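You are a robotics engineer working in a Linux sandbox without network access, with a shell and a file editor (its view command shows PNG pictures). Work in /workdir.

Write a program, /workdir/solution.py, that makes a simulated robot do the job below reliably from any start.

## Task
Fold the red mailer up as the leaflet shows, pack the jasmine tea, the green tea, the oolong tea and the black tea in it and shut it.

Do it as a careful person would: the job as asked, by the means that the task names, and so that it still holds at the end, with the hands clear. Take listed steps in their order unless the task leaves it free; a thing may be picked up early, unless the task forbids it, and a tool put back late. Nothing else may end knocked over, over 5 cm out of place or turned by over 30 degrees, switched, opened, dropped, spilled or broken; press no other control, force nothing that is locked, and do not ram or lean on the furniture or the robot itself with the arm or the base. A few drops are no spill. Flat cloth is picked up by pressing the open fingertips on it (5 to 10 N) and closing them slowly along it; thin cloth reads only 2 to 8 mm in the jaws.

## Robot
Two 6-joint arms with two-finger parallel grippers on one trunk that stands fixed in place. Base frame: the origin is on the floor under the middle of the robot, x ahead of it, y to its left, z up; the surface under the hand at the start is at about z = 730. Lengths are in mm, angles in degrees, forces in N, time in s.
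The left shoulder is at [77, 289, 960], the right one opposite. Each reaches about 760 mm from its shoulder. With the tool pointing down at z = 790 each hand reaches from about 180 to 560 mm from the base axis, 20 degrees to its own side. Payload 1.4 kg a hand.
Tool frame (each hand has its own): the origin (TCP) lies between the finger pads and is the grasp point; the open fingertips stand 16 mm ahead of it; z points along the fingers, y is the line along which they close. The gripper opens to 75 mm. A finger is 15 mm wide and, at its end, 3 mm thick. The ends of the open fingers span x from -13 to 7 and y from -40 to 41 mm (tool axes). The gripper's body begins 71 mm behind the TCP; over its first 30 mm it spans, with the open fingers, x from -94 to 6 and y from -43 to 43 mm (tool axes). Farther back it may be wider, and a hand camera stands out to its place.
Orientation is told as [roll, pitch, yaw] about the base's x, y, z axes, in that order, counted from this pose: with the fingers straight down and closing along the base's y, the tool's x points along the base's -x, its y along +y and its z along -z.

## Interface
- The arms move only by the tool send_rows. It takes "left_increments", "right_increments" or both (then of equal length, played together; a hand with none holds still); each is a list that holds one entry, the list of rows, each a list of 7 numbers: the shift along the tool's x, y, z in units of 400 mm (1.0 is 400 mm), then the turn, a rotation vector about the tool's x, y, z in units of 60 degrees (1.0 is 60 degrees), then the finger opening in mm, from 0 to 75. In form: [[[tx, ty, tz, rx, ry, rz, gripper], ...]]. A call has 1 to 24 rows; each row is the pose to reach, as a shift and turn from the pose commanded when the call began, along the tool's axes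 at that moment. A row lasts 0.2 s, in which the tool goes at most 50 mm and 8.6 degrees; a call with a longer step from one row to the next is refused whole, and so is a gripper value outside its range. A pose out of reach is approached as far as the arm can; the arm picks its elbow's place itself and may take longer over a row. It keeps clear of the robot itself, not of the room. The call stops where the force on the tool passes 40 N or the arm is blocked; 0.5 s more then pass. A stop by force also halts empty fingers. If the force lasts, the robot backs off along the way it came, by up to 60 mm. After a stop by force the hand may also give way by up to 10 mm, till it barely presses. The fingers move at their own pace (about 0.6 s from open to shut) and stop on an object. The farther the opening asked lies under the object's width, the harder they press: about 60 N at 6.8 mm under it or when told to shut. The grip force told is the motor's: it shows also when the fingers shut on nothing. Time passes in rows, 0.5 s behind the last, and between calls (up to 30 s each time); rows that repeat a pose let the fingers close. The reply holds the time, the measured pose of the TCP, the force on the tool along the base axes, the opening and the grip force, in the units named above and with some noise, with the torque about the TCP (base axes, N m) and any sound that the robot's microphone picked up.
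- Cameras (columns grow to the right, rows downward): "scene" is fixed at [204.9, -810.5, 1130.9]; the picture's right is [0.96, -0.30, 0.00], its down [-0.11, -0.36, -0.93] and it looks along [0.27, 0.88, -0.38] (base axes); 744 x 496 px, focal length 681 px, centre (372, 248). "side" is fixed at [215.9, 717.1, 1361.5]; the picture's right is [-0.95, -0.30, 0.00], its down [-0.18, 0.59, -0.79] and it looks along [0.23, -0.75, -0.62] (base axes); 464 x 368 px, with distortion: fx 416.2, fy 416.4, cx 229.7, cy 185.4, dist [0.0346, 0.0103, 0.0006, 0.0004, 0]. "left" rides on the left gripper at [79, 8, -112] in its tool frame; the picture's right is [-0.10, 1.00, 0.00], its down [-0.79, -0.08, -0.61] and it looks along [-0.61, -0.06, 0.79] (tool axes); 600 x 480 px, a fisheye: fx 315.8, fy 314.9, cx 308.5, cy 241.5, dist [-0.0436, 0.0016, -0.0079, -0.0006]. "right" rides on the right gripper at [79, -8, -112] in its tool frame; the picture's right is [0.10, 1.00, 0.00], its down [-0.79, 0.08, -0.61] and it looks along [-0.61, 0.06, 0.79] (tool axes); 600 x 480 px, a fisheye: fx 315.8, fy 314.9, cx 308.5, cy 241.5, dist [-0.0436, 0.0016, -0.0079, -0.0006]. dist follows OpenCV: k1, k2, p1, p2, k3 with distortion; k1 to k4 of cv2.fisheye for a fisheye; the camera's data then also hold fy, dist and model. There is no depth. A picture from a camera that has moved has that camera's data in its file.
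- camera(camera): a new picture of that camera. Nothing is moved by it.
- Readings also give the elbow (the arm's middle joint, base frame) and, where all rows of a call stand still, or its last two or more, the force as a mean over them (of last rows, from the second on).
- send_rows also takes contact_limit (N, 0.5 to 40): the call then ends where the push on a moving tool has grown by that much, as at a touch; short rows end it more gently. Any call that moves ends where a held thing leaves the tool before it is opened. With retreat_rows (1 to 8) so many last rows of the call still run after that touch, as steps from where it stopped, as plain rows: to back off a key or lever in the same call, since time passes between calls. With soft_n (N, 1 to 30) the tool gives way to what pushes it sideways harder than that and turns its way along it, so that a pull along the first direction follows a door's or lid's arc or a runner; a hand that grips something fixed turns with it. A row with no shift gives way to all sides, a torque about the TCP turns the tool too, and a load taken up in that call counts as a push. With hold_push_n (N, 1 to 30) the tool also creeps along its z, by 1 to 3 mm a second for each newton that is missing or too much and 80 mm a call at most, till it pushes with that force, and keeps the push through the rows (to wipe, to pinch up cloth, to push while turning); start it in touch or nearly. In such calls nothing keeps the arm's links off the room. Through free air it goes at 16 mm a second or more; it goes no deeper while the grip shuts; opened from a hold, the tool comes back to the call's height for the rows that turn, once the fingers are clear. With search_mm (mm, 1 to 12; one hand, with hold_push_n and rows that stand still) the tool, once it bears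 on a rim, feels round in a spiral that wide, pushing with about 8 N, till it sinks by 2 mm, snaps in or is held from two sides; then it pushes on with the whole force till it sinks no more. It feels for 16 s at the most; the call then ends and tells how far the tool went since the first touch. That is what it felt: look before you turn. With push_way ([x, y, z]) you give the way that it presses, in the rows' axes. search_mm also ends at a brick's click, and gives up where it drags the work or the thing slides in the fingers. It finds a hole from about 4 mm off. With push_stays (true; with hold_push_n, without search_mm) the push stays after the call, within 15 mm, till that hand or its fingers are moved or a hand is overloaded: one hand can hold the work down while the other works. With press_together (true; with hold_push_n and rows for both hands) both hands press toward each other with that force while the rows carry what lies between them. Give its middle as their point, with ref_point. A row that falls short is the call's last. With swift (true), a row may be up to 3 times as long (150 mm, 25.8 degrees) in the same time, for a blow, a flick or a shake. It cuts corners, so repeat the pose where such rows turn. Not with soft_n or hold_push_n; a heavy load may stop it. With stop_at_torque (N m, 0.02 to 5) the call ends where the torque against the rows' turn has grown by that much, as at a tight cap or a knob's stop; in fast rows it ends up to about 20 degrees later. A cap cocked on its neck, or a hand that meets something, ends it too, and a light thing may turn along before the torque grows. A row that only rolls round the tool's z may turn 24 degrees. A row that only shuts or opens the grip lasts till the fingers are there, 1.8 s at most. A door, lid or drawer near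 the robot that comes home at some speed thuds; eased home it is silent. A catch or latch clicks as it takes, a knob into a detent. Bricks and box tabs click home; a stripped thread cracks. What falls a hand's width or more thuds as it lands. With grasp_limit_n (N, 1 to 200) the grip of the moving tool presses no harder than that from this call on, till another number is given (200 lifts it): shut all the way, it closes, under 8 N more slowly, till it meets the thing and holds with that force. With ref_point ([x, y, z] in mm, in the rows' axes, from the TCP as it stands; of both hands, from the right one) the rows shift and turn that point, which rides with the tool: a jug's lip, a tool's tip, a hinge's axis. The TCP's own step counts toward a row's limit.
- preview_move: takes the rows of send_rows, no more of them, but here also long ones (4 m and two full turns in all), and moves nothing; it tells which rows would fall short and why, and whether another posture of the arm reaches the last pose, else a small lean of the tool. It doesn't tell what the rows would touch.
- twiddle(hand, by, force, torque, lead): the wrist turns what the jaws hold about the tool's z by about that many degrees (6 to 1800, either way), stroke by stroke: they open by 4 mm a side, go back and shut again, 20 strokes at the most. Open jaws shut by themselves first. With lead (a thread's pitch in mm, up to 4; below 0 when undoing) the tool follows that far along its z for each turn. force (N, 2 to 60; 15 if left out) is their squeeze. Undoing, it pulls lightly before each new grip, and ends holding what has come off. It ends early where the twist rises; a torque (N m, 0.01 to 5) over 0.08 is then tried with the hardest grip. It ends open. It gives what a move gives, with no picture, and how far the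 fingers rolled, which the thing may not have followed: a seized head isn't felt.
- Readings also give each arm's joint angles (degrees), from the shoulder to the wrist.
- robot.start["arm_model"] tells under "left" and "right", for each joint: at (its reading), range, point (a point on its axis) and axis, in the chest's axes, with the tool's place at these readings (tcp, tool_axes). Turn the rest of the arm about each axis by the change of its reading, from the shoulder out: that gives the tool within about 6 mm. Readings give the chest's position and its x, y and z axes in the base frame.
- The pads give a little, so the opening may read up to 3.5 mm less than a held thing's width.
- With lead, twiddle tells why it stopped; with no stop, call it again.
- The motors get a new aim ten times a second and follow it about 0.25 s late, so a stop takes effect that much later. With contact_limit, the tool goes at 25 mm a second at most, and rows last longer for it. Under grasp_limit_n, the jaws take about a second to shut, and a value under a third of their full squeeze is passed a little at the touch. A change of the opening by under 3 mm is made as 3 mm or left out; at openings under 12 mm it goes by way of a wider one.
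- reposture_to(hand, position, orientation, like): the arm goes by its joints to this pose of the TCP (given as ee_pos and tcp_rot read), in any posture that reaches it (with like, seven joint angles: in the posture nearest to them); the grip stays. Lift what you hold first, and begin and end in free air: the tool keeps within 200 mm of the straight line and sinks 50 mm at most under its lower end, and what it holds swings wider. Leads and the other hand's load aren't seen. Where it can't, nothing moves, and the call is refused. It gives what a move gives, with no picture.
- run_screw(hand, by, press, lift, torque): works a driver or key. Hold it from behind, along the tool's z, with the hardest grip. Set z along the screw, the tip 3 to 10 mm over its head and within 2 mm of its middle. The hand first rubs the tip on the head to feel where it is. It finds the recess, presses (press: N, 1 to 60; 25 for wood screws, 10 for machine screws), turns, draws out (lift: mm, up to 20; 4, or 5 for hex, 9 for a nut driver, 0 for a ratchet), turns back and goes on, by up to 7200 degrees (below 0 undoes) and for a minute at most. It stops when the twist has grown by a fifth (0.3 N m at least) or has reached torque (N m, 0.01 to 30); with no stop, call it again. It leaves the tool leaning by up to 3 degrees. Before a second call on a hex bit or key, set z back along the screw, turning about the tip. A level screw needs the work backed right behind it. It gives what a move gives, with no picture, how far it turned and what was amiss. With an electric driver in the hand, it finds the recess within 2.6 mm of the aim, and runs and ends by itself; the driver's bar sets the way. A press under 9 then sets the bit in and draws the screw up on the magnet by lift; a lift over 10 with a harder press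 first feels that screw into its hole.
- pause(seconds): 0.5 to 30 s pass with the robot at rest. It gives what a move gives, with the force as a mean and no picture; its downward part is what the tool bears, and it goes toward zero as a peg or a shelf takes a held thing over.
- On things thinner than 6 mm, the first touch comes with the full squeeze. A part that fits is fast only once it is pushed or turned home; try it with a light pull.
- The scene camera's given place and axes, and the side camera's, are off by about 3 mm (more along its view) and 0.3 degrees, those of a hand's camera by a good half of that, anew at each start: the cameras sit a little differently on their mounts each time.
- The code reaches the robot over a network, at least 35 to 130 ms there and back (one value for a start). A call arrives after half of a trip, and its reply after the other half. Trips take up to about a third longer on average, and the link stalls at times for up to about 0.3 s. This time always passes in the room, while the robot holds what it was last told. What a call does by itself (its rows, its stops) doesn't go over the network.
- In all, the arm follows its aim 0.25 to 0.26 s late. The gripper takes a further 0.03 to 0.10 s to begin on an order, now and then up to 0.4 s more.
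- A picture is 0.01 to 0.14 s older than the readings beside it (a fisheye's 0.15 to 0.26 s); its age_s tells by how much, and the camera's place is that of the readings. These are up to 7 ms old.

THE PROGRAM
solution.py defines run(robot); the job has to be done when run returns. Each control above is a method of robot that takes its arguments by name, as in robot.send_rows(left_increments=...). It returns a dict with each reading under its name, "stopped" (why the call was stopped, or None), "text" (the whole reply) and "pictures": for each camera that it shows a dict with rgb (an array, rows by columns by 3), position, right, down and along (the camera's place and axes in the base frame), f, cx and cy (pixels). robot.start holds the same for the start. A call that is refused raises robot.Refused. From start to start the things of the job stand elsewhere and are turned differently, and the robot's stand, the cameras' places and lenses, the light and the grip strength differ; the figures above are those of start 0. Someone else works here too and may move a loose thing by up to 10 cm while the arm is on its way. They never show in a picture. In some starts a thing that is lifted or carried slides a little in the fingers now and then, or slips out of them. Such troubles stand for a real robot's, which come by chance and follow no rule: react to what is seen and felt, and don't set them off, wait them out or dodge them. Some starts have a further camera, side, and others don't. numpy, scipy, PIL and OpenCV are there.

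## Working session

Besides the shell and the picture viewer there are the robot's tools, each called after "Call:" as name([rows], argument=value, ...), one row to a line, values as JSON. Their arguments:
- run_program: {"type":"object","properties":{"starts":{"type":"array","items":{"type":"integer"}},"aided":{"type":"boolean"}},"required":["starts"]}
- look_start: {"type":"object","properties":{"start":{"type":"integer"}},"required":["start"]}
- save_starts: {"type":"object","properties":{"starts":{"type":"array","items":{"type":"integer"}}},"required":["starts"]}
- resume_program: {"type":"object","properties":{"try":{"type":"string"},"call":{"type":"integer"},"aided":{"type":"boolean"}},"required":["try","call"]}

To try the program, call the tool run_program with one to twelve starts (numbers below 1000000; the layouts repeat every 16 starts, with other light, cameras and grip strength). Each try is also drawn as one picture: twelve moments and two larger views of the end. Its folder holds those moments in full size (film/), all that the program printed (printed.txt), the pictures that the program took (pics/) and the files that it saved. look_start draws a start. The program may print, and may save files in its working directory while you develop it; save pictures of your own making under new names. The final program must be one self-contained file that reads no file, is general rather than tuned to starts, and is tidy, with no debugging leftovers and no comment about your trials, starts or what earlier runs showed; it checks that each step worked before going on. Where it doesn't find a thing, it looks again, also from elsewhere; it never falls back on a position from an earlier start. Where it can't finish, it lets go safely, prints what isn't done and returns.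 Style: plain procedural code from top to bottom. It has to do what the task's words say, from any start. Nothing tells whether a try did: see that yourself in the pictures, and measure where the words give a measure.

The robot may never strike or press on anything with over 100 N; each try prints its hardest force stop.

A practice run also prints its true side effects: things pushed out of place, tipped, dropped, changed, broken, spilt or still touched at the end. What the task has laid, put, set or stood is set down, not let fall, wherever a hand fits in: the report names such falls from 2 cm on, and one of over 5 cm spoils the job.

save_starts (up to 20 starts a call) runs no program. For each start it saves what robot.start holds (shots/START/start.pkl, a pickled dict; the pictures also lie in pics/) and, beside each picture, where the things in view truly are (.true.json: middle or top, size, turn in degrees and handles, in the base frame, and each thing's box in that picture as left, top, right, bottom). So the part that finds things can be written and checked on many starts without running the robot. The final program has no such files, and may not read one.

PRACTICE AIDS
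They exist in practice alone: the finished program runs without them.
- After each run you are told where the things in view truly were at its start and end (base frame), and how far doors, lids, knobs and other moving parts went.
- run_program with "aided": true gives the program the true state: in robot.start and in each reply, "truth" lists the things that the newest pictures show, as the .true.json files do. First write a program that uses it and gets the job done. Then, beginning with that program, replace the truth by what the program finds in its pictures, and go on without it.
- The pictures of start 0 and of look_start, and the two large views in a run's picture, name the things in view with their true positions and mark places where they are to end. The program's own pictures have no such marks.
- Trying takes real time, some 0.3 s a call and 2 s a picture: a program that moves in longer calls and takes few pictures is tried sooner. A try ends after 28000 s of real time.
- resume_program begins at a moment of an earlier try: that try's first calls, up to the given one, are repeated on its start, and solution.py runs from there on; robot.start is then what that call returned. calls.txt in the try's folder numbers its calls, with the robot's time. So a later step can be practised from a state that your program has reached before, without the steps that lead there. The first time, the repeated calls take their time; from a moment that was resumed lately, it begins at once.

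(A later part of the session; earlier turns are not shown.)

```bash
cd /workdir && cat src/c_arm.py
```

```text
# ---------------------------------------------------------------- the arms

JOINTS = [0, 1, 3, 4, 5, 6]
STIFFNESS = np.array([80, 80, 80, 10, 10, 10.])
PLAY = np.radians([.18, 0, 0, 0, .13, .1])
SAG = np.radians([0, 0, .1, .3, .1, 0])
FINGER = np.array([(5.5, 14.5), (-1.5, 14.5), (5, 5), (-10, 5), (4, -5), (-8, -5), (-18, -5), (3, -15), (-12, -15), (-26, -15),
                   (2, -27), (-18, -27), (-38, -27), (0, -39), (-25, -39), (-55, -39), (-2, -51), (-25, -51), (-50, -51),
                   (-75, -48), (-95, -51)])
PALM = np.array([(x, y, -76, 16) for x in (-80, -56, -32, -8) for y in (-30, 0, 30)] + [(-72, 0, -98, 18)]
                + [(-44, 0, z, 31) for z in (-100, -125, -150)] + [(15, 0, -122, 8), (45, 0, -122, 8), (85, 0, -120, 22)])


def read_chain(start, h):
    m = start['arm_model'][h]
    chest = rigid(np.round(start['chest position']), square(np.array(start['chest axes']).T))
    axes = np.array(m['axis'])[JOINTS] @ chest[:3, :3].T
    return SimpleNamespace(zero=np.radians(m['at'])[JOINTS], points=apply(chest, m['point'])[JOINTS],
                           axes=axes / norm(axes, axis=1)[:, None],
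                           tool=chest @ rigid(m['tcp'], square(np.array(m['tool_axes']).T)))


def corrected(chain, offsets, base):
    return SimpleNamespace(zero=chain.zero - offsets, points=apply(base, chain.points),
                           axes=chain.axes @ base[:3, :3].T, tool=base @ chain.tool)


def forward(chain, q):
    """Tool pose, and the places and directions of the joint axes."""
    rot, shift, points, axes = np.eye(3), np.zeros(3), [], []
    for axis, point, angle in zip(chain.axes, chain.points, q - chain.zero):
        axes.append(rot @ axis)
        points.append(rot @ point + shift)
        step = rotm(axis, angle)
        shift = shift + rot @ (point - step @ point)
        rot = rot @ step
    return rigid(shift, rot) @ chain.tool, np.array(points), np.array(axes)


def jacobian(chain, q):
    M, points, axes = forward(chain, q)
    return M, np.vstack([np.cross(axes, M[:3, 3] - points).T, axes.T])


def inverse(chain, M, q):
    """Joint angles near q for the tool pose M; None where there are none."""
    weight = np.array([1, 1, 1, 200, 200, 200.])
    for _ in range(30):
        F, J = jacobian(chain, q)
        e = np.r_[M[:3, 3] - F[:3, 3], rotvec(M[:3, :3] @ F[:3, :3].T)] * weight
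        if np.abs(e).max() < .02:
            return q
        J = J * weight[:, None]
        d = np.linalg.solve(J.T @ J + np.eye(6) * 4, J.T @ e)
        q = q + d * min(1, .4 / np.abs(d).max())
    return None


def gravity(chain, q):
    """Torque (N m) of the arm's weight about each joint."""
    M, P, axes = forward(chain, q)
    centres = np.array([(P[1] + P[2]) / 2, (P[2] + P[3]) / 2, P[4], M[:3] @ [-35, 0, -110, 1]])
    masses = np.array([1.2, 1, .8, 1]) * (np.arange(6)[:, None] <= [1, 2, 3, 5])
    return -np.cross(axes, masses @ centres - masses.sum(1)[:, None] * P)[:, 2] / 102


def spare(a, q):
    """Degrees left to the nearest joint limit."""
    return -99 if q is None else np.degrees(np.minimum(q - a.range[:, 0], a.range[:, 1] - q)).min()


def posture(h, M):
    """Joint angles for the true tool pose M, in the arm's usual posture."""
    a = s.arm[h]
    wrist = M[:3] @ [-44, 0, -150, 1] - a.read.points[0]
    q = np.radians([0, 35, 95, 45, 90, 0])
    q[0] = -np.arctan2(wrist[1], wrist[0])
    F, _, axes = forward(a.true, q)
    q[5] = np.clip(rotvec(M[:3, :3] @ F[:3, :3].T) @ axes[5], -2, 2)
    return inverse(a.true, M, q)


def hand_balls(gap):
    """Balls (x, y, z, radius) that fill the gripper and its camera, in the tool frame."""
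    r = np.minimum((3 + (14.5 - FINGER[:, 1]) * .28) / 2, np.interp(FINGER[:, 0], [-95, -50], [6, 11]))
    rails = [(x, g * max(54 - gap / 2, 30), -78, 8) for x in (-6, -82) for g in (-1, 1)]
    return np.vstack([np.c_[FINGER[:, 0], g * (gap / 2 + r), FINGER[:, 1], r] for g in (-1, 1)] + [PALM, rails])


def arm_balls(chain, q, gap):
    M, P, axes = forward(chain, q)
    hand = hand_balls(gap)
    out = axes[4] * np.sign(axes[4] @ (P[4] - P[5]))
    links = [(*(P[4] + out * k), 31) for k in (-35, -5, 20)] + [(*((P[3] + P[4]) / 2), 35)]
    links += [(*(P[3] + (P[2] - P[3]) * k), 42) for k in np.linspace(0, 1, 6)]
    return np.vstack([np.c_[apply(M, hand[:, :3]), hand[:, 3]], links])


def balls_now(h):
    a = s.arm[h]
    return arm_balls(a.true, a.q, a.gap)


def ball_gap(A, B):
    return (norm(A[:, None, :3] - B[None, :, :3], axis=2) - A[:, None, 3] - B[None, :, 3]).min()


def room(balls, other, folds):
    """Distances from an arm to the other arm, the robot's stand, the leaflet, the table, the mailer and the teas."""
    p, r = balls[:, :3], balls[:, 3]
    height = p[:, 2] - s.table
    out = {'arm': ball_gap(balls, other) - 10,
           'stand': (np.hypot(np.maximum(p[:, 0] - 170, 0), np.maximum(p[:, 2] - 850, 0)) - r).min(),
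           'leaflet': (650 + .4 * height - p[:, 0] - r).min(),
           'table': (height - r).min(),
           'mailer': (card_distance(apply(inv(s.box), p), folds) - r).min()}
    for name, place in s.teas.items():
        out[name] = (norm(np.maximum(np.abs(apply(inv(place), p) - [0, 0, 10]) - TEA / 2, 0), axis=1) - r).min()
    return out


# ---------------------------------------------------------------- talking to the robot

def reading(reply, h):
    rot = Rotation.from_euler('xyz', reply[h + '_tcp_rot'], degrees=True).as_matrix()
    return rigid(reply[h + '_ee_pos'], rot @ DOWN)


def camera_pose(picture):
    return rigid(picture['position'], square(np.stack([picture[k] for k in ('right', 'down', 'along')], 1)))


def note(reply):
    """Keep the reply, and where the joints truly stand, with their play and sag."""
    s.reply = reply
    s.heard += reply['text'].lower().count('click')
    for h, a in s.arm.items():
        rough = np.radians(reply[h + '_joint angles'])[JOINTS]
        q = inverse(a.read, reading(reply, h), rough)
        q = rough if q is None else q
        a.play = np.clip(a.play - (q - a.motors), -PLAY, PLAY)
        a.motors = q
        a.q = q + a.play + SAG * gravity(a.read, q)


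def call(name, **arguments):
    try:
        reply = getattr(s.robot, name)(**arguments)
    except s.robot.Refused as refusal:
        raise Trouble(f'{name} was refused: {refusal}')
    if name != 'camera':
        note(reply)
    return reply


def tool(h):
    return forward(s.arm[h].true, s.arm[h].q)[0]


def tip(h, point=TIP):
    """Where a point of the tool is, in the mailer's frame."""
    return apply(inv(s.box) @ tool(h), point)


def rest(h, lift=0):
    """Drop the push of a hand and make its commanded pose known again."""
    a = s.arm[h]
    M = rigid([0, 0, lift]) @ reading(s.reply, h)
    call('reposture_to', hand=h, position=M[:3, 3].tolist(),
         orientation=Rotation.from_matrix(M[:3, :3] @ DOWN).as_euler('xyz', degrees=True).tolist())
    a.command, a.aim, a.aim_q, a.force, a.way, a.lost = M, tool(h), a.q, np.zeros(3), np.zeros(6), False


def begin(robot):
    start = robot.start
    s.robot, s.arm, s.heard, s.table, s.angles, s.teas, s.sightings = robot, {}, 0, 730., {}, {}, []
    s.fixed = {c: camera_pose(p) for c, p in start['pictures'].items() if c not in HANDS}
    for h in HANDS:
        chain, mount = read_chain(start, h), inv(reading(start, h)) @ camera_pose(start['pictures'][h])
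        s.arm[h] = SimpleNamespace(read=chain, true=chain, range=np.radians(start['arm_model'][h]['range'])[JOINTS],
                                   motors=np.radians(start[h + '_joint angles'])[JOINTS], play=np.zeros(6),
                                   gap=start[h + '_finger_gap'], holds=None, told_mount=mount, mount=mount)
    note(start)
    for h in HANDS:
        rest(h)


def send(plans, **options):
    """Turn planned joint angles into rows and send them."""
    poses = [{h: (forward(s.arm[h].read, row.told)[0], row.gap) for h, row in zip(plans, rows)} for rows in zip(*plans.values())]
    while poses:
        rows, last = [], {h: s.arm[h].command for h in plans}
        for i, pose in enumerate(poses):
            parts = int(max(max(np.divide(apart(last[h], pose[h][0]), (48, 8.3))) for h in plans)) + 1
            rows += [(i + (k + 1) // parts, {h: (between(last[h], M, (k + 1) / parts), gap) for h, (M, gap) in pose.items()})
                     for k in range(parts)]
            last = {h: pose[h][0] for h in plans}
        rows, arguments = rows[:24], {}
        for h in plans:
            steps = [(inv(s.arm[h].command) @ row[h][0], row[h][1]) for _, row in rows]
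            arguments[h + '_increments'] = [[[*(D[:3, 3] / 400).tolist(), *(np.degrees(rotvec(D)) / 60).tolist(), float(gap)]
                                             for D, gap in steps]]
        reply = call('send_rows', **arguments, **options)
        parted = re.search(r'stopped in row (\d+).*left the tool', reply['text'])
        done, end = rows[min(int(parted[1]), len(rows)) - 1 if parted else -1]
        for h in plans:
            s.arm[h].command, s.arm[h].gap = end[h][0], end[h][1]
        idle = {h: a.command for h, a in s.arm.items() if h not in plans and a.force.any()}
        if reply['stopped']:
            for h, a in s.arm.items():
                a.command = reading(reply, h)
        if 'short by' in reply['text'] or reply['stopped'] and (not parted or any(s.arm[h].holds for h in plans)):
            for h in plans:
                s.arm[h].lost = True
            raise Trouble(f"the move ended early: {reply['stopped'] or 'out of reach'}")
        for h, M in idle.items() if parted else ():
            send({h: [SimpleNamespace(told=inverse(s.arm[h].read, M, s.arm[h].motors), gap=s.arm[h].gap)]})
        poses = poses[min(done, len(poses) - 1) if parted else done:]


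def plan(h, path, gaps=None, forces=None, hold=1, lever=(0, 0, 0)):
    """Commands that lead the tool through true poses: they run ahead by the joints' friction and by the push wanted."""
    a = s.arm[h]
    count = len(path)

    def per_row(value, now):
        value = np.array(now if value is None else value, float)
        if value.ndim == np.ndim(now):
            value = np.linspace(now, value, count + 1)[1:]
        return list(value) + [value[-1]] * (count + hold - len(value))

    q, rows = a.aim_q, []
    since, way = q if a.force.any() else a.q, a.way
    for i, (M, gap, force) in enumerate(zip(list(path) + [path[-1]] * hold, per_row(gaps, a.gap), per_row(forces, a.force))):
        q = inverse(a.true, M, q)
        if q is None:
            raise Trouble(f'the {h} hand cannot reach that far')
        moving = np.abs(q - since) > np.radians(.12)
        way = np.where(moving, np.sign(q - since), way * (.6 if i < count else 1))
        since = np.where(moving, q, since)
        load = gravity(a.true, q)
        friction = np.radians([.4, .35, .3, .9, .95, 1] + np.abs(load) * [0, .1, .11, .25, 1, 0])
        wrench = np.r_[force, np.cross(M[:3, :3] @ lever, force)]
        told = q - SAG * load + way * (friction + PLAY) + jacobian(a.true, q)[1].T @ wrench / 1000 / STIFFNESS
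        if spare(a, told) < 1.2:
            raise Trouble(f'the {h} arm is at a joint limit')
        rows.append(SimpleNamespace(aim=M, q=q, told=told, gap=gap, force=force, way=way))
    return rows


def play(plans, **options):
    """Run the plans of one hand or of both."""
    for i in range(len(next(iter(plans.values())))):
        true, told = [], []
        for h, a in s.arm.items():
            row = plans[h][i] if h in plans else SimpleNamespace(q=a.q, told=a.motors, gap=a.gap)
            true.append(arm_balls(a.true, row.q, row.gap))
            told.append(arm_balls(a.read, row.told, row.gap))
        if min(ball_gap(*true), ball_gap(*told) + 15) < 3:
            raise Trouble('the hands would meet')
    send(plans, **options)
    for h, rows in plans.items():
        a, end = s.arm[h], rows[-1]
        a.aim, a.aim_q, a.force, a.way = end.aim, end.q, end.force, end.way


def follow(h, path, gaps=None, forces=None, hold=1, lever=(0, 0, 0), **options):
    play({h: plan(h, path, gaps, forces, hold, lever)}, **options)


def go(h, *poses, step=30, gap=None, force=None, hold=1, **options):
    """Straight moves through the poses, at most step mm to a row."""
    path, A = [], s.arm[h].aim
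    for B in poses:
        count = int(max(np.divide(apart(A, B), (step, 6)))) + 1
        path += [between(A, B, (i + 1) / count) for i in range(count)]
        A = B
    follow(h, path, gap, force, hold, **options)


def backed(M, back=0, up=0):
    """The tool pose M drawn back along the fingers and lifted."""
    return rigid([0, 0, up]) @ M @ rigid([0, 0, -back])


def travel(h, M, gap=None, hold=2):
    """A free move to M by way of the joints, round whatever is known to be in the way."""
    a = s.arm[h]
    gap = a.gap if gap is None else gap
    other, folds = balls_now(OTHER[h]), folded(s.angles)
    first, last = a.aim_q, posture(h, M)
    if spare(a, last) < 3:
        raise Trouble(f'the {h} hand cannot take that pose')

    def free(q):
        return np.array(list(room(arm_balls(a.true, q, max(gap, a.gap)), other, folds).values()))

    def leg(p, q, step):
        count = int(max(np.divide(apart(forward(a.true, p)[0], forward(a.true, q)[0]), (step, step / 6)).max(),
                        np.degrees(np.abs(q - p).max()) * 6 / step)) + 1
        return list(np.linspace(p, q, count + 1)[1:])

    ends = [(forward(a.true, q)[0], free(q)) for q in (first, last)]

    def passable(p, q):
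        for k in leg(p, q, 18)[::-1]:
            here = forward(a.true, k)[0]
            need = np.minimum(20, np.min([gaps - 2 + .1 * apart(end, here)[0] for end, gaps in ends], 0))
            if (free(k) < need).any():
                return False
        return True

    def detours(end):
        poses = [backed(end, back, up) for back, up in ((0, 30), (40, 0), (20, 60), (80, 0), (50, 110), (120, 40), (0, 170))]
        return [q for q in (posture(h, P) for P in poses) if spare(a, q) > 4]

    route = [first, last]
    if not passable(first, last):
        outs = [first] + [q for q in detours(ends[0][0]) if passable(first, q)]
        ins = [last] + [q for q in detours(ends[1][0]) if passable(q, last)]
        pairs = sorted(((p, q) for p in outs for q in ins), key=lambda pq: norm(pq[0] - first) + norm(pq[1] - last))
        route = next(([first, p, q, last] for p, q in pairs if passable(p, q)), None)
        for height in (900, 970):
            for y in (150, 300, 420):
                via = posture(h, rigid([360, SIDE[h] * y, height], turn(Y, -20) @ DOWN)) if route is None else None
                p = None if via is None else next((p for p in outs if passable(p, via)), None)
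                q = None if p is None else next((q for q in ins if passable(via, q)), None)
                route = route if q is None else [first, p, via, q, last]
        if route is None:
            raise Trouble(f'no free way for the {h} hand')
    joints = [k for p, q in zip(route, route[1:]) if p is not q for k in leg(p, q, 40) + [q]]
    follow(h, [forward(a.true, q)[0] for q in joints], gap, np.zeros(3), hold)


def attitude(h, yaw=0, pitch=0, lean=0):
    """Yaw turns the fingers' sloping side inward, pitch points them toward that side, lean points them inward."""
    return turn(Z, -SIDE[h] * yaw) @ turn(Y, -pitch) @ turn(X, -SIDE[h] * lean)


def at(p, rot, point=TIP, frame=None):
    """The tool pose that has the given point of the tool at p of the mailer's frame."""
    rot = rot @ DOWN
    return (s.box if frame is None else frame) @ rigid(np.array(p, float) - rot @ point, rot)


def pointing(azimuth, tilt, spin=0):
    """The fingers tilted from straight down toward an azimuth, after a spin about the vertical."""
    return turn(Z, azimuth) @ turn(Y, -tilt) @ turn(Z, spin - azimuth)



def grasp(name, along, reach, slant=0, toe=1):
    """The tool round a panel of the flat blank: the tips reach mm from its crease, the fingers slanted along the crease."""
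    _, p, d, _ = PANELS[name]
    d = np.array([*d, 0.])
    e = np.abs(np.cross(Z, d))
    x, z = -toe * (e * cos(slant) + d * sin(slant)), e * sin(slant) - d * cos(slant)
    rot = np.stack([x, np.cross(z, x), z], 1)
    return rigid([*p, 1] + d * reach + e * along - rot @ TIP, rot)
```

```bash
cd /workdir && cat src/d_see.py src/e_job.py
```

```text
# ---------------------------------------------------------------- seeing

def lens(picture, slope):
    """Distance from the picture's centre, in focal lengths, of a ray at this angle from the axis."""
    k = picture.get('dist')
    if picture.get('model') == 'fisheye':
        t = slope ** 2
        return slope * (1 + t * (k[0] + t * (k[1] + t * (k[2] + t * k[3]))))
    r = np.tan(np.minimum(slope, 1.2))
    return r if k is None else r * (1 + r ** 2 * (k[0] + r ** 2 * (k[1] + r ** 2 * k[4])))


def project(picture, camera, points):
    q = (points - camera[:3, 3]) @ camera[:3, :3]
    r = np.hypot(q[..., 0], q[..., 1]) + 1e-9
    scale = lens(picture, np.minimum(np.arctan2(r, q[..., 2]), 1.5)) / r
    return q[..., :2] * scale[..., None] * [picture['f'], picture.get('fy', picture['f'])] + [picture['cx'], picture['cy']]


def sample(image, pixels, outside=0):
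    pixels = np.clip(pixels, -50, 2000).astype(np.float32)
    return cv2.remap(image, pixels[..., 0], pixels[..., 1], cv2.INTER_LINEAR, borderValue=outside)


def in_view(picture, pixels):
    height, width = picture['rgb'].shape[:2]
    inside = (pixels > 6).all(-1) & (pixels < [width - 7, height - 7]).all(-1)
    return inside & ((norm(pixels - [picture['cx'], picture['cy']], axis=-1) < 290) | (picture.get('model') != 'fisheye'))


def hidden(eye, points, balls, margin):
    """Which of the points the balls hide from the eye."""
    ray = points - eye
    length = norm(ray, axis=1)[:, None]
    centre = balls[:, :3] - eye
    along = ray / length @ centre.T
    near = norm(centre, axis=1)
    size = balls[:, 3] * 1.3 + margin + near * .02
    return ((near > size + 25) & (along > 0) & (along < length + balls[:, 3]) & (near ** 2 - along ** 2 < size ** 2)).any(1)


def snap(name, picture=None):
    """A picture with its camera's true pose, its redness, and the balls of the arms that may hide things."""
    picture = picture or call('camera', camera=name)['pictures'][name]
    rgb = picture['rgb'].astype(np.float32)
    red, green = rgb[..., 0], rgb[..., 1]
    camera = tool(name) @ s.arm[name].mount if name in HANDS else s.fixed[name]
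    return SimpleNamespace(name=name, picture=picture, camera=camera, rgb=rgb, strength=red - 1.2 * green,
                           red=np.clip(((red - green) / (red + green + 8) - .2) / .22, 0, 1),
                           balls=np.vstack([balls_now(h) for h in HANDS]))


def cast(eye, rays, folds):
    """How far each ray runs (in lengths of itself) till it meets card; all in the mailer's frame."""
    origin = ((eye - folds[:, :3, 3])[:, None] @ folds[:, :3, :3])
    way = rays[None] @ folds[:, :3, :3]
    run = (1 - origin[..., 2]) / np.where(np.abs(way[..., 2]) < 1e-9, 1e-9, way[..., 2])
    i = np.clip(origin[..., :2] + way[..., :2] * run[..., None] + 450.5, 0, 899).astype(int)
    met = (LABEL[i[..., 0], i[..., 1]] == np.arange(len(folds))[:, None]) & (run > 0)
    return np.where(met, run, np.inf).min(0)


def rim_in(folds, panel, points):
    return np.einsum('nij,nj->ni', folds[panel, :3, :3], points) + folds[panel, :3, 3]


def visible_rims(view, camera, box, folds):
    """The rim points that this view should show, as outlines against the background or as cut edges before other card."""
    local = inv(box) @ camera
    eye, axes = local[:3, 3], folds[RIM_PANEL, :3, :3]
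    place = rim_in(folds, RIM_PANEL, RIM_POINT)
    ray = place - eye
    depth = norm(ray, axis=1)[:, None]
    outward = np.einsum('nij,nj->ni', axes, RIM_NORMAL)
    across = np.cross(ray, np.cross(outward, axes[:, :, 2]))
    across /= norm(across, axis=1)[:, None] + 1e-9
    across *= np.where((across * outward).sum(1) < 0, -1, 1)[:, None] * depth / view.picture['f']
    facing = -(ray * axes[:, :, 2]).sum(1) / depth[:, 0]
    behind = np.minimum(cast(eye, ray + 4 * across, folds), cast(eye, ray + 8 * across, folds))
    seen = (cast(eye, ray, folds) > 1 - 3 / depth[:, 0]) & in_view(view.picture, project(view.picture, local, place))
    seen &= ~hidden(camera[:3, 3], apply(box, place), view.balls, 2)
    outline = seen & np.isinf(behind) & np.isfinite(cast(eye, ray - 4 * across, folds))
    ridge = seen & ~outline & RIM_CUT & (behind > 1 + 8 / depth[:, 0]) & (-(ray * outward).sum(1) > .4 * depth[:, 0])
    ridge &= depth[:, 0] < 1.1 * view.picture['f']
    k = np.flatnonzero(outline | ridge)
    points = RIM_POINT[k] + (np.sign(facing[k]) * outline[k])[:, None] * Z
    pixels = project(view.picture, local, rim_in(folds, RIM_PANEL[k], points))
    along = project(view.picture, local, place[k] + np.cross(outward, axes[:, :, 2])[k]) - project(view.picture, local, place[k])
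    normal = along[:, ::-1] * [1, -1] / (norm(along, axis=1)[:, None] + 1e-9)
    normal *= np.sign(((project(view.picture, local, place[k] + across[k]) - project(view.picture, local, place[k])) * normal).sum(1))[:, None]
    return SimpleNamespace(panel=RIM_PANEL[k], points=points, pixels=pixels, normal=normal, ridge=ridge[k],
                           spacing=np.minimum(1, norm(along, axis=1)))


def match_rims(view, rims, reach):
    """Search up to reach pixels across each rim for where it really is."""
    steps = np.arange(-reach - 3, reach + 3.1, .5)
    across = rims.pixels[:, None] + rims.normal[:, None] * steps[None, :, None]
    red, strength = sample(view.red, across), sample(view.strength, across)
    inside, outside = strength[:, :-12], strength[:, 12:]
    drop = (strength[:, 4:-8] - strength[:, 8:-4]) / (np.abs(inside) + 10) * red[:, :-12] * (1 - np.minimum(red[:, 10:-2], red[:, 12:]))
    dip = (np.minimum(inside, outside) - strength[:, 6:-6]) / (np.abs(inside + outside) / 2 + 10) * red[:, :-12] * red[:, 12:]
    score = np.where(rims.ridge[:, None], dip, drop)
    best = (score * np.exp(-.5 * (steps[6:-6] / reach) ** 2)).argmax(1)
    rows = np.arange(len(best))
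    near = np.clip(best[:, None] + np.arange(-2, 3), 0, score.shape[1] - 1)
    weight = np.maximum(score[rows[:, None], near], 0) ** 2 + 1e-9
    rims.found = score[rows, best] > .14
    rims.target = rims.pixels + rims.normal * ((steps[6:-6][near] * weight).sum(1) / weight.sum(1))[:, None]


def fit_mailer(views, box, angles, place_sd, angle_sd, camera_sd, reaches):
    """Fit the mailer's place, the named crease angles and a small error of each camera to the rims in the pictures."""
    names = list(angle_sd)
    sd = np.r_[place_sd, [angle_sd[n] for n in names], np.tile(np.repeat(camera_sd, 3) * np.repeat([1, np.pi / 180], 3), len(views))]
    shared = 3 + len(names)

    def state(x):
        x = x * sd
        return (rigid([x[0], x[1], 0]) @ box @ rigid([0, 0, 0], turn(Z, x[2])),
                {**angles, **{n: angles.get(n, 0) + d for n, d in zip(names, x[3:])}},
                [v.camera @ twist(x[shared + 6 * i:shared + 6 * i + 6]) for i, v in enumerate(views)])

    def misses(x):
        place, bent, cameras = state(x)
        folds = folded(bent)
        return np.concatenate([((project(v.picture, inv(place) @ c, rim_in(folds, r.panel, r.points)) - r.target) * r.normal).sum(1)
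                               for v, c, r in zip(views, cameras, rims)])

    x = np.zeros(len(sd))
    for reach in reaches:
        place, bent, cameras = state(x)
        rims = [visible_rims(v, c, place, folded(bent)) for v, c in zip(views, cameras)]
        scale = np.concatenate([np.full(len(r.panel), reach if v.name in HANDS else max(3, reach / 2)) for v, r in zip(views, rims)])
        if len(scale) < 10:
            return SimpleNamespace(box=box, angles=angles, cameras=cameras, quality=0, count=0, cov=np.diag(sd ** 2), sd=angle_sd, agree={})
        for v, r in zip(views, rims):
            r.found, r.target = np.zeros(0, bool), np.zeros((0, 2))
            if len(r.panel):
                match_rims(v, r, reach if v.name in HANDS else max(3, reach // 2))
        found, spacing, panel = (np.concatenate([getattr(r, key) for r in rims]) for key in ('found', 'spacing', 'panel'))
        e = misses(x)
        J = np.stack([(misses(x + d) - e) / 1e-3 for d in np.eye(len(x)) * 1e-3], 1)
        change = np.zeros(len(x))
        for _ in range(6):
            left = e + J @ change
            weight = found * spacing / ((scale / 3) ** 2 + left ** 2) / 2
            H = J.T @ (J * weight[:, None]) + np.eye(len(x))
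            change = -np.linalg.solve(H, J.T @ (weight * e) + x)
        x = x + change
    place, bent, cameras = state(x)
    good = found & (np.abs(misses(x)) < 2)
    cov = inv(H) * np.outer(sd, sd)
    return SimpleNamespace(box=place, angles=bent, cameras=cameras, quality=good.mean(), count=good.sum(), cov=cov,
                           sd={n: cov[3 + i, 3 + i] ** .5 for i, n in enumerate(names)},
                           agree={n: (good[panel == k].sum(), (panel == k).sum()) for k, n in enumerate(NAMES)})


def top_view(view, image, height, step=4):
    """An image of a view laid out on a level plane ahead of the robot; NaN where the view does not show it."""
    grid = np.stack(np.meshgrid(np.arange(0, 960., step), np.arange(-720, 720., step), [height], indexing='ij'), -1)[:, :, 0]
    pixels = project(view.picture, view.camera, grid)
    out = sample(image, pixels)
    out[~in_view(view.picture, pixels) | hidden(view.camera[:3, 3], grid.reshape(-1, 3), view.balls, 8).reshape(grid.shape[:2])] = np.nan
    return out


def find_blank(views):
    """The place of the flat blank that explains most of the red in the views, and the share of it that is seen."""
    votes = np.array([top_view(v, v.red * 2 - 1, s.table) for v in views])
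    votes = (np.nansum(votes, 0) / np.maximum(1, np.isfinite(votes).sum(0))).astype(np.float32)
    shape = (LABEL < 255) - .7 * ((LABEL == 255) & (FAR.min(0) < 24))
    best = (-1, None)
    for angle in range(0, 360, 4):
        offsets = np.stack(np.meshgrid(*[np.arange(-80, 81.) * 4] * 2, indexing='ij'), -1) @ turn(Z, angle)[:2, :2]
        i = np.clip(offsets + 450.5, 0, 899).astype(int)
        score = cv2.filter2D(votes, -1, shape[i[..., 0], i[..., 1]].astype(np.float32), borderType=cv2.BORDER_CONSTANT)[45:165]
        row, column = np.unravel_index(score.argmax(), score.shape)
        if score.max() > best[0]:
            best = (score.max(), on_table((row + 45) * 4, column * 4 - 720, angle))
    return best[1], best[0] * 16 / np.abs(shape).sum()


def sight(name):
    """Measure where a camera is over the flat blank, for the calibration."""
    view = snap(name)
    known = sum(seen[0] == name for seen in s.sightings) > 1 or name not in HANDS
    fit = fit_mailer([view], s.box, {}, (.01, .01, .01), {}, (10, 4), (16, 10, 6, 4, 3) if known else (44, 36, 28, 20, 14, 10, 6, 4, 3))
    if fit.quality < .7 or fit.count < 70:
        return False
    noise = np.diag(np.repeat([.6, .003], 3) ** 2) + fit.cov[3:, 3:]
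    s.sightings.append((name, s.arm[name].q if name in HANDS else camera_pose(view.picture), inv(s.box) @ fit.cameras[0],
                        inv(np.linalg.cholesky(noise))))
    return True


def calibrate():
    """Joint offsets, base and camera mount of each arm, the fixed cameras and the blank's place, from all sightings."""
    sd = np.r_[[.035] * 6, [2] * 3, [.007] * 3, [1.5] * 3, [.003] * 3]

    def model(h, x):
        a, x = s.arm[h], x * sd
        foot = rigid(a.read.points[0])
        return corrected(a.read, x[:6], foot @ twist(x[6:12]) @ inv(foot)), a.told_mount @ twist(x[12:])

    def place(x):
        return rigid(x[36:39]) @ s.box @ rigid([0, 0, 0], turn(Z, x[39]))

    def errors(x):
        models = {L: model(L, x[:18]), R: model(R, x[18:36])}
        out = [x[:36], x[36:] / 20]
        for name, where, seen, whiten in s.sightings:
            told = forward(models[name][0], where)[0] @ models[name][1] if name in HANDS else where
            D = inv(place(x) @ seen) @ told
            e = np.r_[D[:3, 3], rotvec(D)]
            out.append(whiten @ e if name in HANDS else e / [4, 4, 8, .007, .007, .007])
        return np.concatenate(out)

    x = least_squares(errors, np.zeros(40), loss='soft_l1', f_scale=2, ftol=1e-4).x
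    s.box = place(x)
    s.table = s.box[2, 3]
    for h, part in zip(HANDS, (x[:18], x[18:36])):
        a = s.arm[h]
        a.true, a.mount = model(h, part)
        a.aim = forward(a.true, a.aim_q)[0]
    for name, _, seen, _ in s.sightings:
        if name not in HANDS:
            s.fixed[name] = s.box @ seen
    return np.abs(errors(x)[40:]).max()


# ---------------------------------------------------------------- basic moves

def park(h):
    travel(h, rigid([340, SIDE[h] * 390, 930], turn(Y, -20) @ turn(X, -SIDE[h] * 20) @ DOWN))


def press(h, p, rot, gap=70, force=20):
    """Hold the card down with both fingertips."""
    travel(h, at([*p, 25], rot), gap)
    go(h, at([*p, 3], rot), step=8)
    go(h, s.arm[h].aim, force=-Z * force, hold=2)


def unpress(h):
    go(h, backed(s.arm[h].aim, up=8), force=np.zeros(3), hold=0)
    go(h, backed(s.arm[h].aim, up=22), hold=0)


def grip(h, force):
    go(h, s.arm[h].aim, gap=[0], hold=3, grasp_limit_n=force)
    return s.reply[h + '_finger_gap']


def survey(cameras, place=(4, 4, 2), bent=None, reaches=(12, 8, 6, 4, 3)):
    """Look, and bring the mailer's place and the named creases (name: how unsure) up to date."""
    fit = fit_mailer([snap(c) for c in cameras], s.box, s.angles, place, bent or {}, (1, .3), reaches)
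    s.box, s.angles = fit.box, fit.angles
    return fit


def curl(side, degrees):
    return {side + ' top': degrees / 2, side + ' inner': degrees / 2}


def wrench(h, foot, inward, width, rot, rolls, push=20, squeeze=8):
    """Crease a flat flap with one hand: a fingertip pins the card at foot and the other finger lifts the flap's edge."""
    axis, side = np.cross(Z, inward), np.sign((rot @ DOWN)[:, 1] @ inward)
    foot, shift = np.array([*foot, 2.]), np.zeros(3)

    def pose(roll, gap, up=0):
        return at(foot + shift + Z * up, turn(axis, roll) @ rot, (5, side * gap / 2, 16))

    travel(h, pose(0, 72, 25), 72)
    for top in rolls:
        for _ in range(3):
            go(h, pose(-1.6, 72, -1), step=8, gap=[72])
            go(h, pose(-1.6, 72), force=-push * Z, lever=(2, side * 28, 16), hold=2)
            miss = (tip(h, (5, side * 36, 16)) - foot) * [1, 1, 0]
            shift -= miss * .8
            trace('open', h, (5, side * 36, 16))
            if abs(miss @ inward) < 3 and norm(miss) < 9:
                break
            go(h, pose(0, 72, 6), force=[np.zeros(3)])
        shift += miss * .8
        go(h, pose(-1.6, width), gap=[0], lever=(2, side * 28, 16), hold=5, grasp_limit_n=squeeze)
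        for roll in (top / 2, top):
            gap = s.reply[h + '_finger_gap']
            if gap < .55 * width:
                break
            go(h, pose(roll, gap), lever=(5, side * gap / 2, 16), hold=0)
        trace('top', h, (5, side * (s.reply[h + '_finger_gap'] / 2 + 1), 16))
        go(h, pose(roll, 72, 3), gap=[72], force=np.zeros(3), hold=2)
        shift -= miss * .8
        go(h, pose(0, 72, 6), hold=0)


def sprung(most):
    """Where a crease comes to rest after it has been bent that far."""
    return max(0, .58 * (most - 15))


def arc(name, along, radius, keys, point=TIP):
    """Tool poses that lead a point of the tool along a panel's outer face as it turns; keys are (angle, attitude)."""
    _, p, d, _ = PANELS[name]
    spot = np.array([*p, -1.]) + np.array([*d, 0]) * radius + np.abs([d[1], d[0], 0]) * along
    poses, forces = [], []
    for (a, A), (b, B) in zip(keys, keys[1:]):
        count = int(max(abs(b - a) / 11, np.degrees(norm(rotvec(A.T @ B))) / 6)) + 1
        for t in np.arange(len(poses) > 0, count + 1) / count:
            angle = a + (b - a) * t
            C = carried(name, {**s.angles, name: angle})
            spring = max(0, angle - max(s.angles.get(name, 0), sprung(max(k for k, _ in keys) if b < a else angle)))
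            poses.append(at(apply(C, spot), A @ unrotvec(rotvec(A.T @ B) * t), point))
            forces.append(s.box[:3, :3] @ C[:3, 2] * CREASE[name.split()[-1]] * spring / radius)
    return poses, forces


def overfold(h, name, along, radius, keys, point=TIP):
    """Push a panel over with a fingertip, far enough for its crease to stay upright, and let it come back."""
    poses, forces = arc(name, along, radius, keys, point)
    top = int(np.argmax(norm(forces, axis=1))) + 1
    follow(h, poses[:top], forces=forces[:top], lever=point, hold=1)
    trace('over', h, point)
    follow(h, poses[top:], forces=forces[top:], lever=point, hold=0)
    s.angles[name] = sprung(max(k for k, _ in keys))


def mixed(first, last, t):
    return {n: first.get(n, 0) * (1 - t) + last.get(n, first.get(n, 0)) * t for n in {**first, **last}}


def clear_of_table(M, gap, height=8):
    """The tool pose M, lifted so far that the open hand keeps that height above the table."""
    balls = hand_balls(gap)
    return backed(M, up=max(0, s.table + height - (apply(M, balls[:, :3])[:, 2] - balls[:, 3]).min()))


def take(h, name, G, angles, way, gap=36, force=40):
    """Bring the open jaws round a panel from the given way (mailer frame) and grip it; the creases then stand at angles."""
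    M = s.box @ carried(name, {**s.angles, **angles}) @ G
    inside = clear_of_table(M, gap)
    outside = rigid(s.box[:3, :3] @ way) @ inside
    travel(h, backed(outside, up=15), gap)
    go(h, backed(outside, up=3), inside, step=10, hold=2)
    trace('take', h)
    go(h, inside, gap=[0], hold=1, grasp_limit_n=force)
    go(h, M, hold=1)
    s.angles.update(angles)
    s.arm[h].holds = name, G
    trace('took', h)


def swing(hands, angles, box=None, hold=1, down=0):
    """Bend creases to these angles, and slide the mailer to box, by the panels that the hands hold."""
    box = s.box if box is None else box
    bend = sum(abs(v - s.angles.get(n, 0)) for n, v in angles.items())
    count = int(max(bend / 7, *np.divide(apart(s.box, box), (20, 4)))) + 1
    plans = {}
    for h in hands:
        name, G = s.arm[h].holds
        path = [between(s.box, box, t) @ carried(name, mixed(s.angles, angles, t)) @ G for t in np.arange(1, count + 1) / count]
        plans[h] = plan(h, path, forces=[-Z * down], hold=hold)
    play(plans)
    s.box = box
    s.angles.update(angles)
    trace('swung', h)


def anchor(h, force=9):
    """Press the side that the hand holds down on the table."""
    go(h, s.arm[h].aim, force=-Z * force, lever=(2, 0, 42), hold=2)


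def regrip(h, G, force):
    """Loosen the jaws, turn them on the panel to the grasp G and grip again."""
    name = s.arm[h].holds[0]
    go(h, s.arm[h].aim, gap=[12], hold=0)
    B = s.box @ carried(name, s.angles) @ G
    shift = rigid(TIP)
    follow(h, [between(s.arm[h].aim @ shift, B @ shift, t) @ inv(shift) for t in np.arange(1, 9) / 8])
    grip(h, force)
    s.arm[h].holds = name, G


def let_go(h, way, gap=40):
    """Open the jaws and draw them away (mailer frame)."""
    s.arm[h].holds = None
    go(h, s.arm[h].aim, gap=[gap], force=np.zeros(3), hold=1)
    go(h, rigid(s.box[:3, :3] @ way) @ s.arm[h].aim, step=15, hold=0)


def trace(*what):
    pass


# ---------------------------------------------------------------- the steps

def find_and_calibrate():
    s.box, _ = find_blank([snap(c, s.robot.start['pictures'][c]) for c in s.fixed])
    for h in HANDS:
        park(h)
    views = [snap(c) for c in s.fixed]
    s.box = fit_mailer(views, find_blank(views)[0], {}, (10, 10, 4), {}, (3, .3), (12, 8, 6, 6)).box
    for c in s.fixed:
        sight(c)
    for h in HANDS:
        for x, y, z, yaw, pitch, lean in ((430, 150, 860, -10, 15, 40), (440, 60, 830, 10, 20, 0), (400, -20, 820, 45, 40, 5),
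                                          (330, 60, 830, 95, 5, 0), (430, 70, 810, 90, 42, -5), (450, 140, 810, 30, 0, 25)):
            travel(h, at([x, SIDE[h] * y, z], attitude(h, yaw, pitch, lean), frame=np.eye(4)), 60, hold=3)
            if sight(h) and len(s.sightings) % 2 == 0:
                calibrate()
        park(h)
    return calibrate()
```

```bash
cd /workdir && cat steps.py dev.py solution.py && cat tmp/dryc.py
```

```text
from dev import *
THROAT=(13,0,-72)
def ear(h,name,along,table,radius=36):
    keys=[(a,pointing(*k)) for a,k in table]
    first=arc(name,along,radius,keys)[0][0]
    outside=arc(name,along,radius+24,keys)[0][0]
    travel(h,backed(outside,10,10),0)
    go(h,outside,first,step=12)
    overfold(h,name,along,radius,keys)
    go(h,backed(s.arm[h].aim,55,10),force=np.zeros(3),hold=0)
def scoop(side,outer,r,tilt,gap,u=34,pitch=54):
    g=SIDE[side]
    C=carried(side+' outer',{side+' outer':outer})
    return at(apply(C,[u,g*(92+r),0]),turn(X,-g*tilt)@turn(Y,-pitch),(2,g*gap/2,16))
def ridge(side,roll,v=86,z=62,u=-44,pitch=54):
    g=SIDE[side]
    return at([u,g*v,z],turn(X,g*roll)@turn(Y,-pitch),THROAT)
def hold_wall(h,side,M):
    s.arm[h].holds='floor',inv(s.box)@M
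def latch(h):
    heard=s.heard
    go(h,ridge(h,0),step=4,gap=[15],lever=THROAT,hold=0)
    go(h,ridge(h,9),step=4,force=-Z*12,lever=THROAT,hold=0)
    for f in (20,24,27,30,32):
        follow(h,[ridge(h,r) for r in (12,15,15,12,9,6,6,9,12)],forces=[-Z*f],lever=THROAT,hold=1); trace(str((f,tip(h,THROAT))),h)
        if s.heard>=heard+2: break
    go(h,s.arm[h].aim,force=np.zeros(3),lever=THROAT,hold=1)
    go(h,ridge(h,0,89,72),gap=[30],lever=THROAT,hold=0); trace('open',h)
    s.angles.update({h+' outer':90,h+' top':85,h+' inner':95,h+' front ear':90,h+' back ear':90})
def astride(side,v,z,tilt,u=34,pitch=54):
    g=SIDE[side]
    return at([u,g*v,z],turn(X,-g*tilt)@turn(Y,-pitch))
def roll_in(h):
    for v,z,tilt,gap in ((160,59,50,48),(130,68,50,48),(103,68,48,50),(74,62,45,52),(73,50,31,46),(74,42,17,39),(76.5,36,6,32),(84.5,31,0,15)):
        go(h,astride(h,v,z,tilt),gap=gap,step=10,hold=0); trace(str((v,z)),h)
def sweep(h,name,along,radius,table,edge=52,back=(55,10)):
    keys=[(a,pointing(*k)) for a,k in table]
    keys[0]=(s.angles.get(name,0),keys[0][1])
    C=s.box@carried(name,s.angles); d=np.array([*PANELS[name][2],0.])
    first=rigid(C[:3,:3]@(-Z*13))@arc(name,along,radius,keys)[0][0]
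    outside=rigid(C[:3,:3]@(d*(edge-radius+12)))@first
    travel(h,backed(outside,10,5),0)
    go(h,outside,first,step=12)
    overfold(h,name,along,radius,keys)
    go(h,backed(s.arm[h].aim,*back),force=np.zeros(3),hold=0)
def corner(h,lean,tilt,gap,up=0,a=84):
    B=apply(carried('lid',{'back':90,'lid':lean}),[114.7+a,0,-up])
    return at(B,pointing(0,tilt,-SIDE[h]*90),(2,SIDE[h]*gap/2,16))
"development helpers: checkpoints, truth, dry runs"
import pickle,sys,os,time,traceback
import core
from core import *
np.set_printoptions(precision=1,suppress=True,linewidth=200)
s.n=0; s.truth={}; s.dry=False; s.verbose=False
SHORT={'front wall':'front','back wall':'back','tuck flap':'tuck'}
def short(n):
    n=n[len('red mailer '):]
    return SHORT.get(n,n.replace(' wall top',' top').replace(' wall','').replace('lid wing','wing'))
def take_truth(r):
    for t in r.get('truth') or []: s.truth[t['name']]=t; t['call']=s.n
_call=core.call
def call(name,**kw):
    if s.dry: return None
    s.n+=1
    try: r=_call(name,**kw)
    except Trouble: raise
    take_truth(r)
    if name!='camera':
        for l in r['text'].split('\n'):
            if not (l.startswith(('left_','right_','clock','chest')) or 'allow a turn' in l): print('  !',s.n,l)
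    return r
core.call=call
def save(name):
    if s.dry: return
    pickle.dump({k:v for k,v in s.__dict__.items() if k not in('robot','reply','dry','verbose')},open(name+'.pkl','wb')); print('CHECKPOINT',name,'call',s.n)
def load(robot,f):
    s.__dict__.update(pickle.load(open(f,'rb'))); s.robot=robot; s.reply=robot.start
def true_angles(): return {short(n):t['now'] for n,t in s.truth.items() if 'now' in t}
def true_box():
    m=s.truth['red mailer']; return on_table(*m['centre'][:2],m['yaw']+90)
def true_teas(): return {n:rigid([*t['centre'][:2],t['centre'][2]-10],turn(Z,t['yaw'])) for n,t in s.truth.items() if n.endswith(' tea')}
def state(tag=''):
    if s.dry: return print(tag)
    m=s.truth.get('red mailer')
    if m: print(tag,'T',*np.int32(m['centre'][:2]),int(wrap(m['yaw']+90)),m.get('tilt') or '',' '.join('%s%s%d'%(''.join(w[0] for w in short(n).split()) if ' ' in short(n) else short(n),'=' if t['call']==s.n else '~',round(t['now'])) for n,t in s.truth.items() if abs(t.get('now',0))>1 and (t['call']==s.n or s.__dict__.get('stale')) and not any(k in n for k in s.__dict__.get('mute',()))))
def look(tag,*cams):
    for c in cams or ('scene',): call('camera',camera=c)
    state(tag)
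def show(tag,h,point=TIP):
    if s.dry: return
    a=s.arm[h]; M=inv(s.box)@tool(h); A=inv(s.box)@a.aim; t=np.r_[point,1]
    print(tag,h[0],'tip',M[:3]@t,'err',(M-A)[:3]@t,np.degrees(rotvec(M[:3,:3]@A[:3,:3].T)).round(),'F',s.reply[h+'_wrist_force'],'g',s.reply[h+'_finger_gap'],end=' '); state()
def guarded(main):
    def run(robot):
        try: main(robot)
        except Trouble as e: print('ERR',e,[(f.name,f.lineno) for f in traceback.extract_tb(sys.exc_info()[2])][1:]); look('end',L,R,'scene')
    return run
def make_dry():
    s.dry=True
    def send(plans,**kw):
        for h,rows in plans.items():
            a=s.arm[h]; worst={}; m=99; other=balls_now(OTHER[h]); F=folded(s.angles); j3=999
            for r in rows:
                m=min(m,spare(a,r.told)); j3=min(j3,np.degrees(r.q[2]))
                b=arm_balls(a.true,r.q,r.gap)
                for k,v in room(b[b[:,3]>4],other,F).items(): worst[k]=min(worst.get(k,999),v)
            a.q=a.motors=r.q; a.gap=r.gap
            st=[f for f in traceback.extract_stack() if f.name not in('send','follow','go','travel','play')][-2:]
            bad={k:round(v) for k,v in worst.items() if v<{'table':2,'mailer':-4}.get(k,12)}
            if m<8 or j3<48 or bad or s.verbose: print('   ',*[f'{f.name}:{f.lineno}' for f in st],h,'marg %.0f'%m,np.degrees(r.q).round(),bad)
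    core.send=send
    def rest(h,lift=0):
        a=s.arm[h]; a.command=forward(a.read,a.motors)[0]; a.aim,a.aim_q,a.force,a.way,a.lost=tool(h),a.q,np.zeros(3),np.zeros(6),False
    core.rest=rest; globals()['rest']=rest
    s.dry_gap=True

def trace(tag,h=None,point=TIP):
    if s.dry: return
    if h: print(tag,h[0],tip(h,point),'g',s.reply[h+'_finger_gap'],s.reply[h+'_gripper_force'],'F',s.reply[h+'_wrist_force'],end=' ')
    state('' if h else tag)
core.trace=trace
_survey=core.survey
def survey(cameras,*a,**k):
    if s.dry: return
    fit=_survey(cameras,*a,**k)
    print('survey',s.box[:2,3],'%.1f q %.2f n %d'%(heading(s.box),fit.quality,fit.count),{n:'%.0f+-%.0f'%(s.angles[n],v) for n,v in fit.sd.items()},end=' '); state(); return fit
core.survey=survey
import sys; sys.path.insert(0,'/workdir')
from steps import *
@guarded
def run(robot):
    load(robot,'/workdir/runs/082_start6/c19.pkl'); s.mute=['ear','inner','top','outer']
    park(L)
    swing([R],{},on_table(400,0,-20),down=2)
    let_go(R,(-15,0,45),30); s.angles['lid']=0
    G=grasp('right wing',165,-12,-22)
    way=-(carried('right wing',s.angles)@G)[:3,2]*80
    travel(R,rigid(s.box[:3,:3]@way)@s.box@carried('right wing',{**s.angles,'right wing':0})@G,40)
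    survey(('scene',R,L),bent={'back':3,'lid':3,'right wing':5,'front':3})
    take(R,'right wing',G,{'right wing':0},way,40); anchor(R,3)
    save('c20')
    sweep(L,'left wing',170,40,[(0,(-80,60,110)),(90,(-70,50,85)),(176,(-30,55,75)),(115,(-60,52,80))])
    sweep(L,'tuck',20,38,[(0,(-72,45,-103)),(90,(-50,35,-95)),(174,(-25,40,-85)),(120,(-25,50,-85))])
    take(L,'front',inv(carried('front',s.angles))@at([-55,48,38],pointing(-90,35,-90),frame=np.eye(4)),{},(-8,15,35),24); anchor(L,8)
    let_go(R,way,30); trace('free',R)
    sweep(R,'right wing',168,40,[(0,(105,60,0)),(90,(80,60,-15)),(176,(35,70,-35)),(115,(70,63,-20))])
    let_go(L,(-8,15,35),24); park(L); park(R)
    survey(('scene',R,L),bent={'back':3,'lid':5,'right wing':5,'left wing':5,'tuck':5})
    save('c21')
import sys; sys.path.insert(0,'/workdir')
import dev,pickle; dev.make_dry()
from dev import s
s.verbose=len(sys.argv)>1
import solution
class R: start=pickle.load(open('/workdir/shots/6/start.pkl','rb'))
solution.run(R)
```

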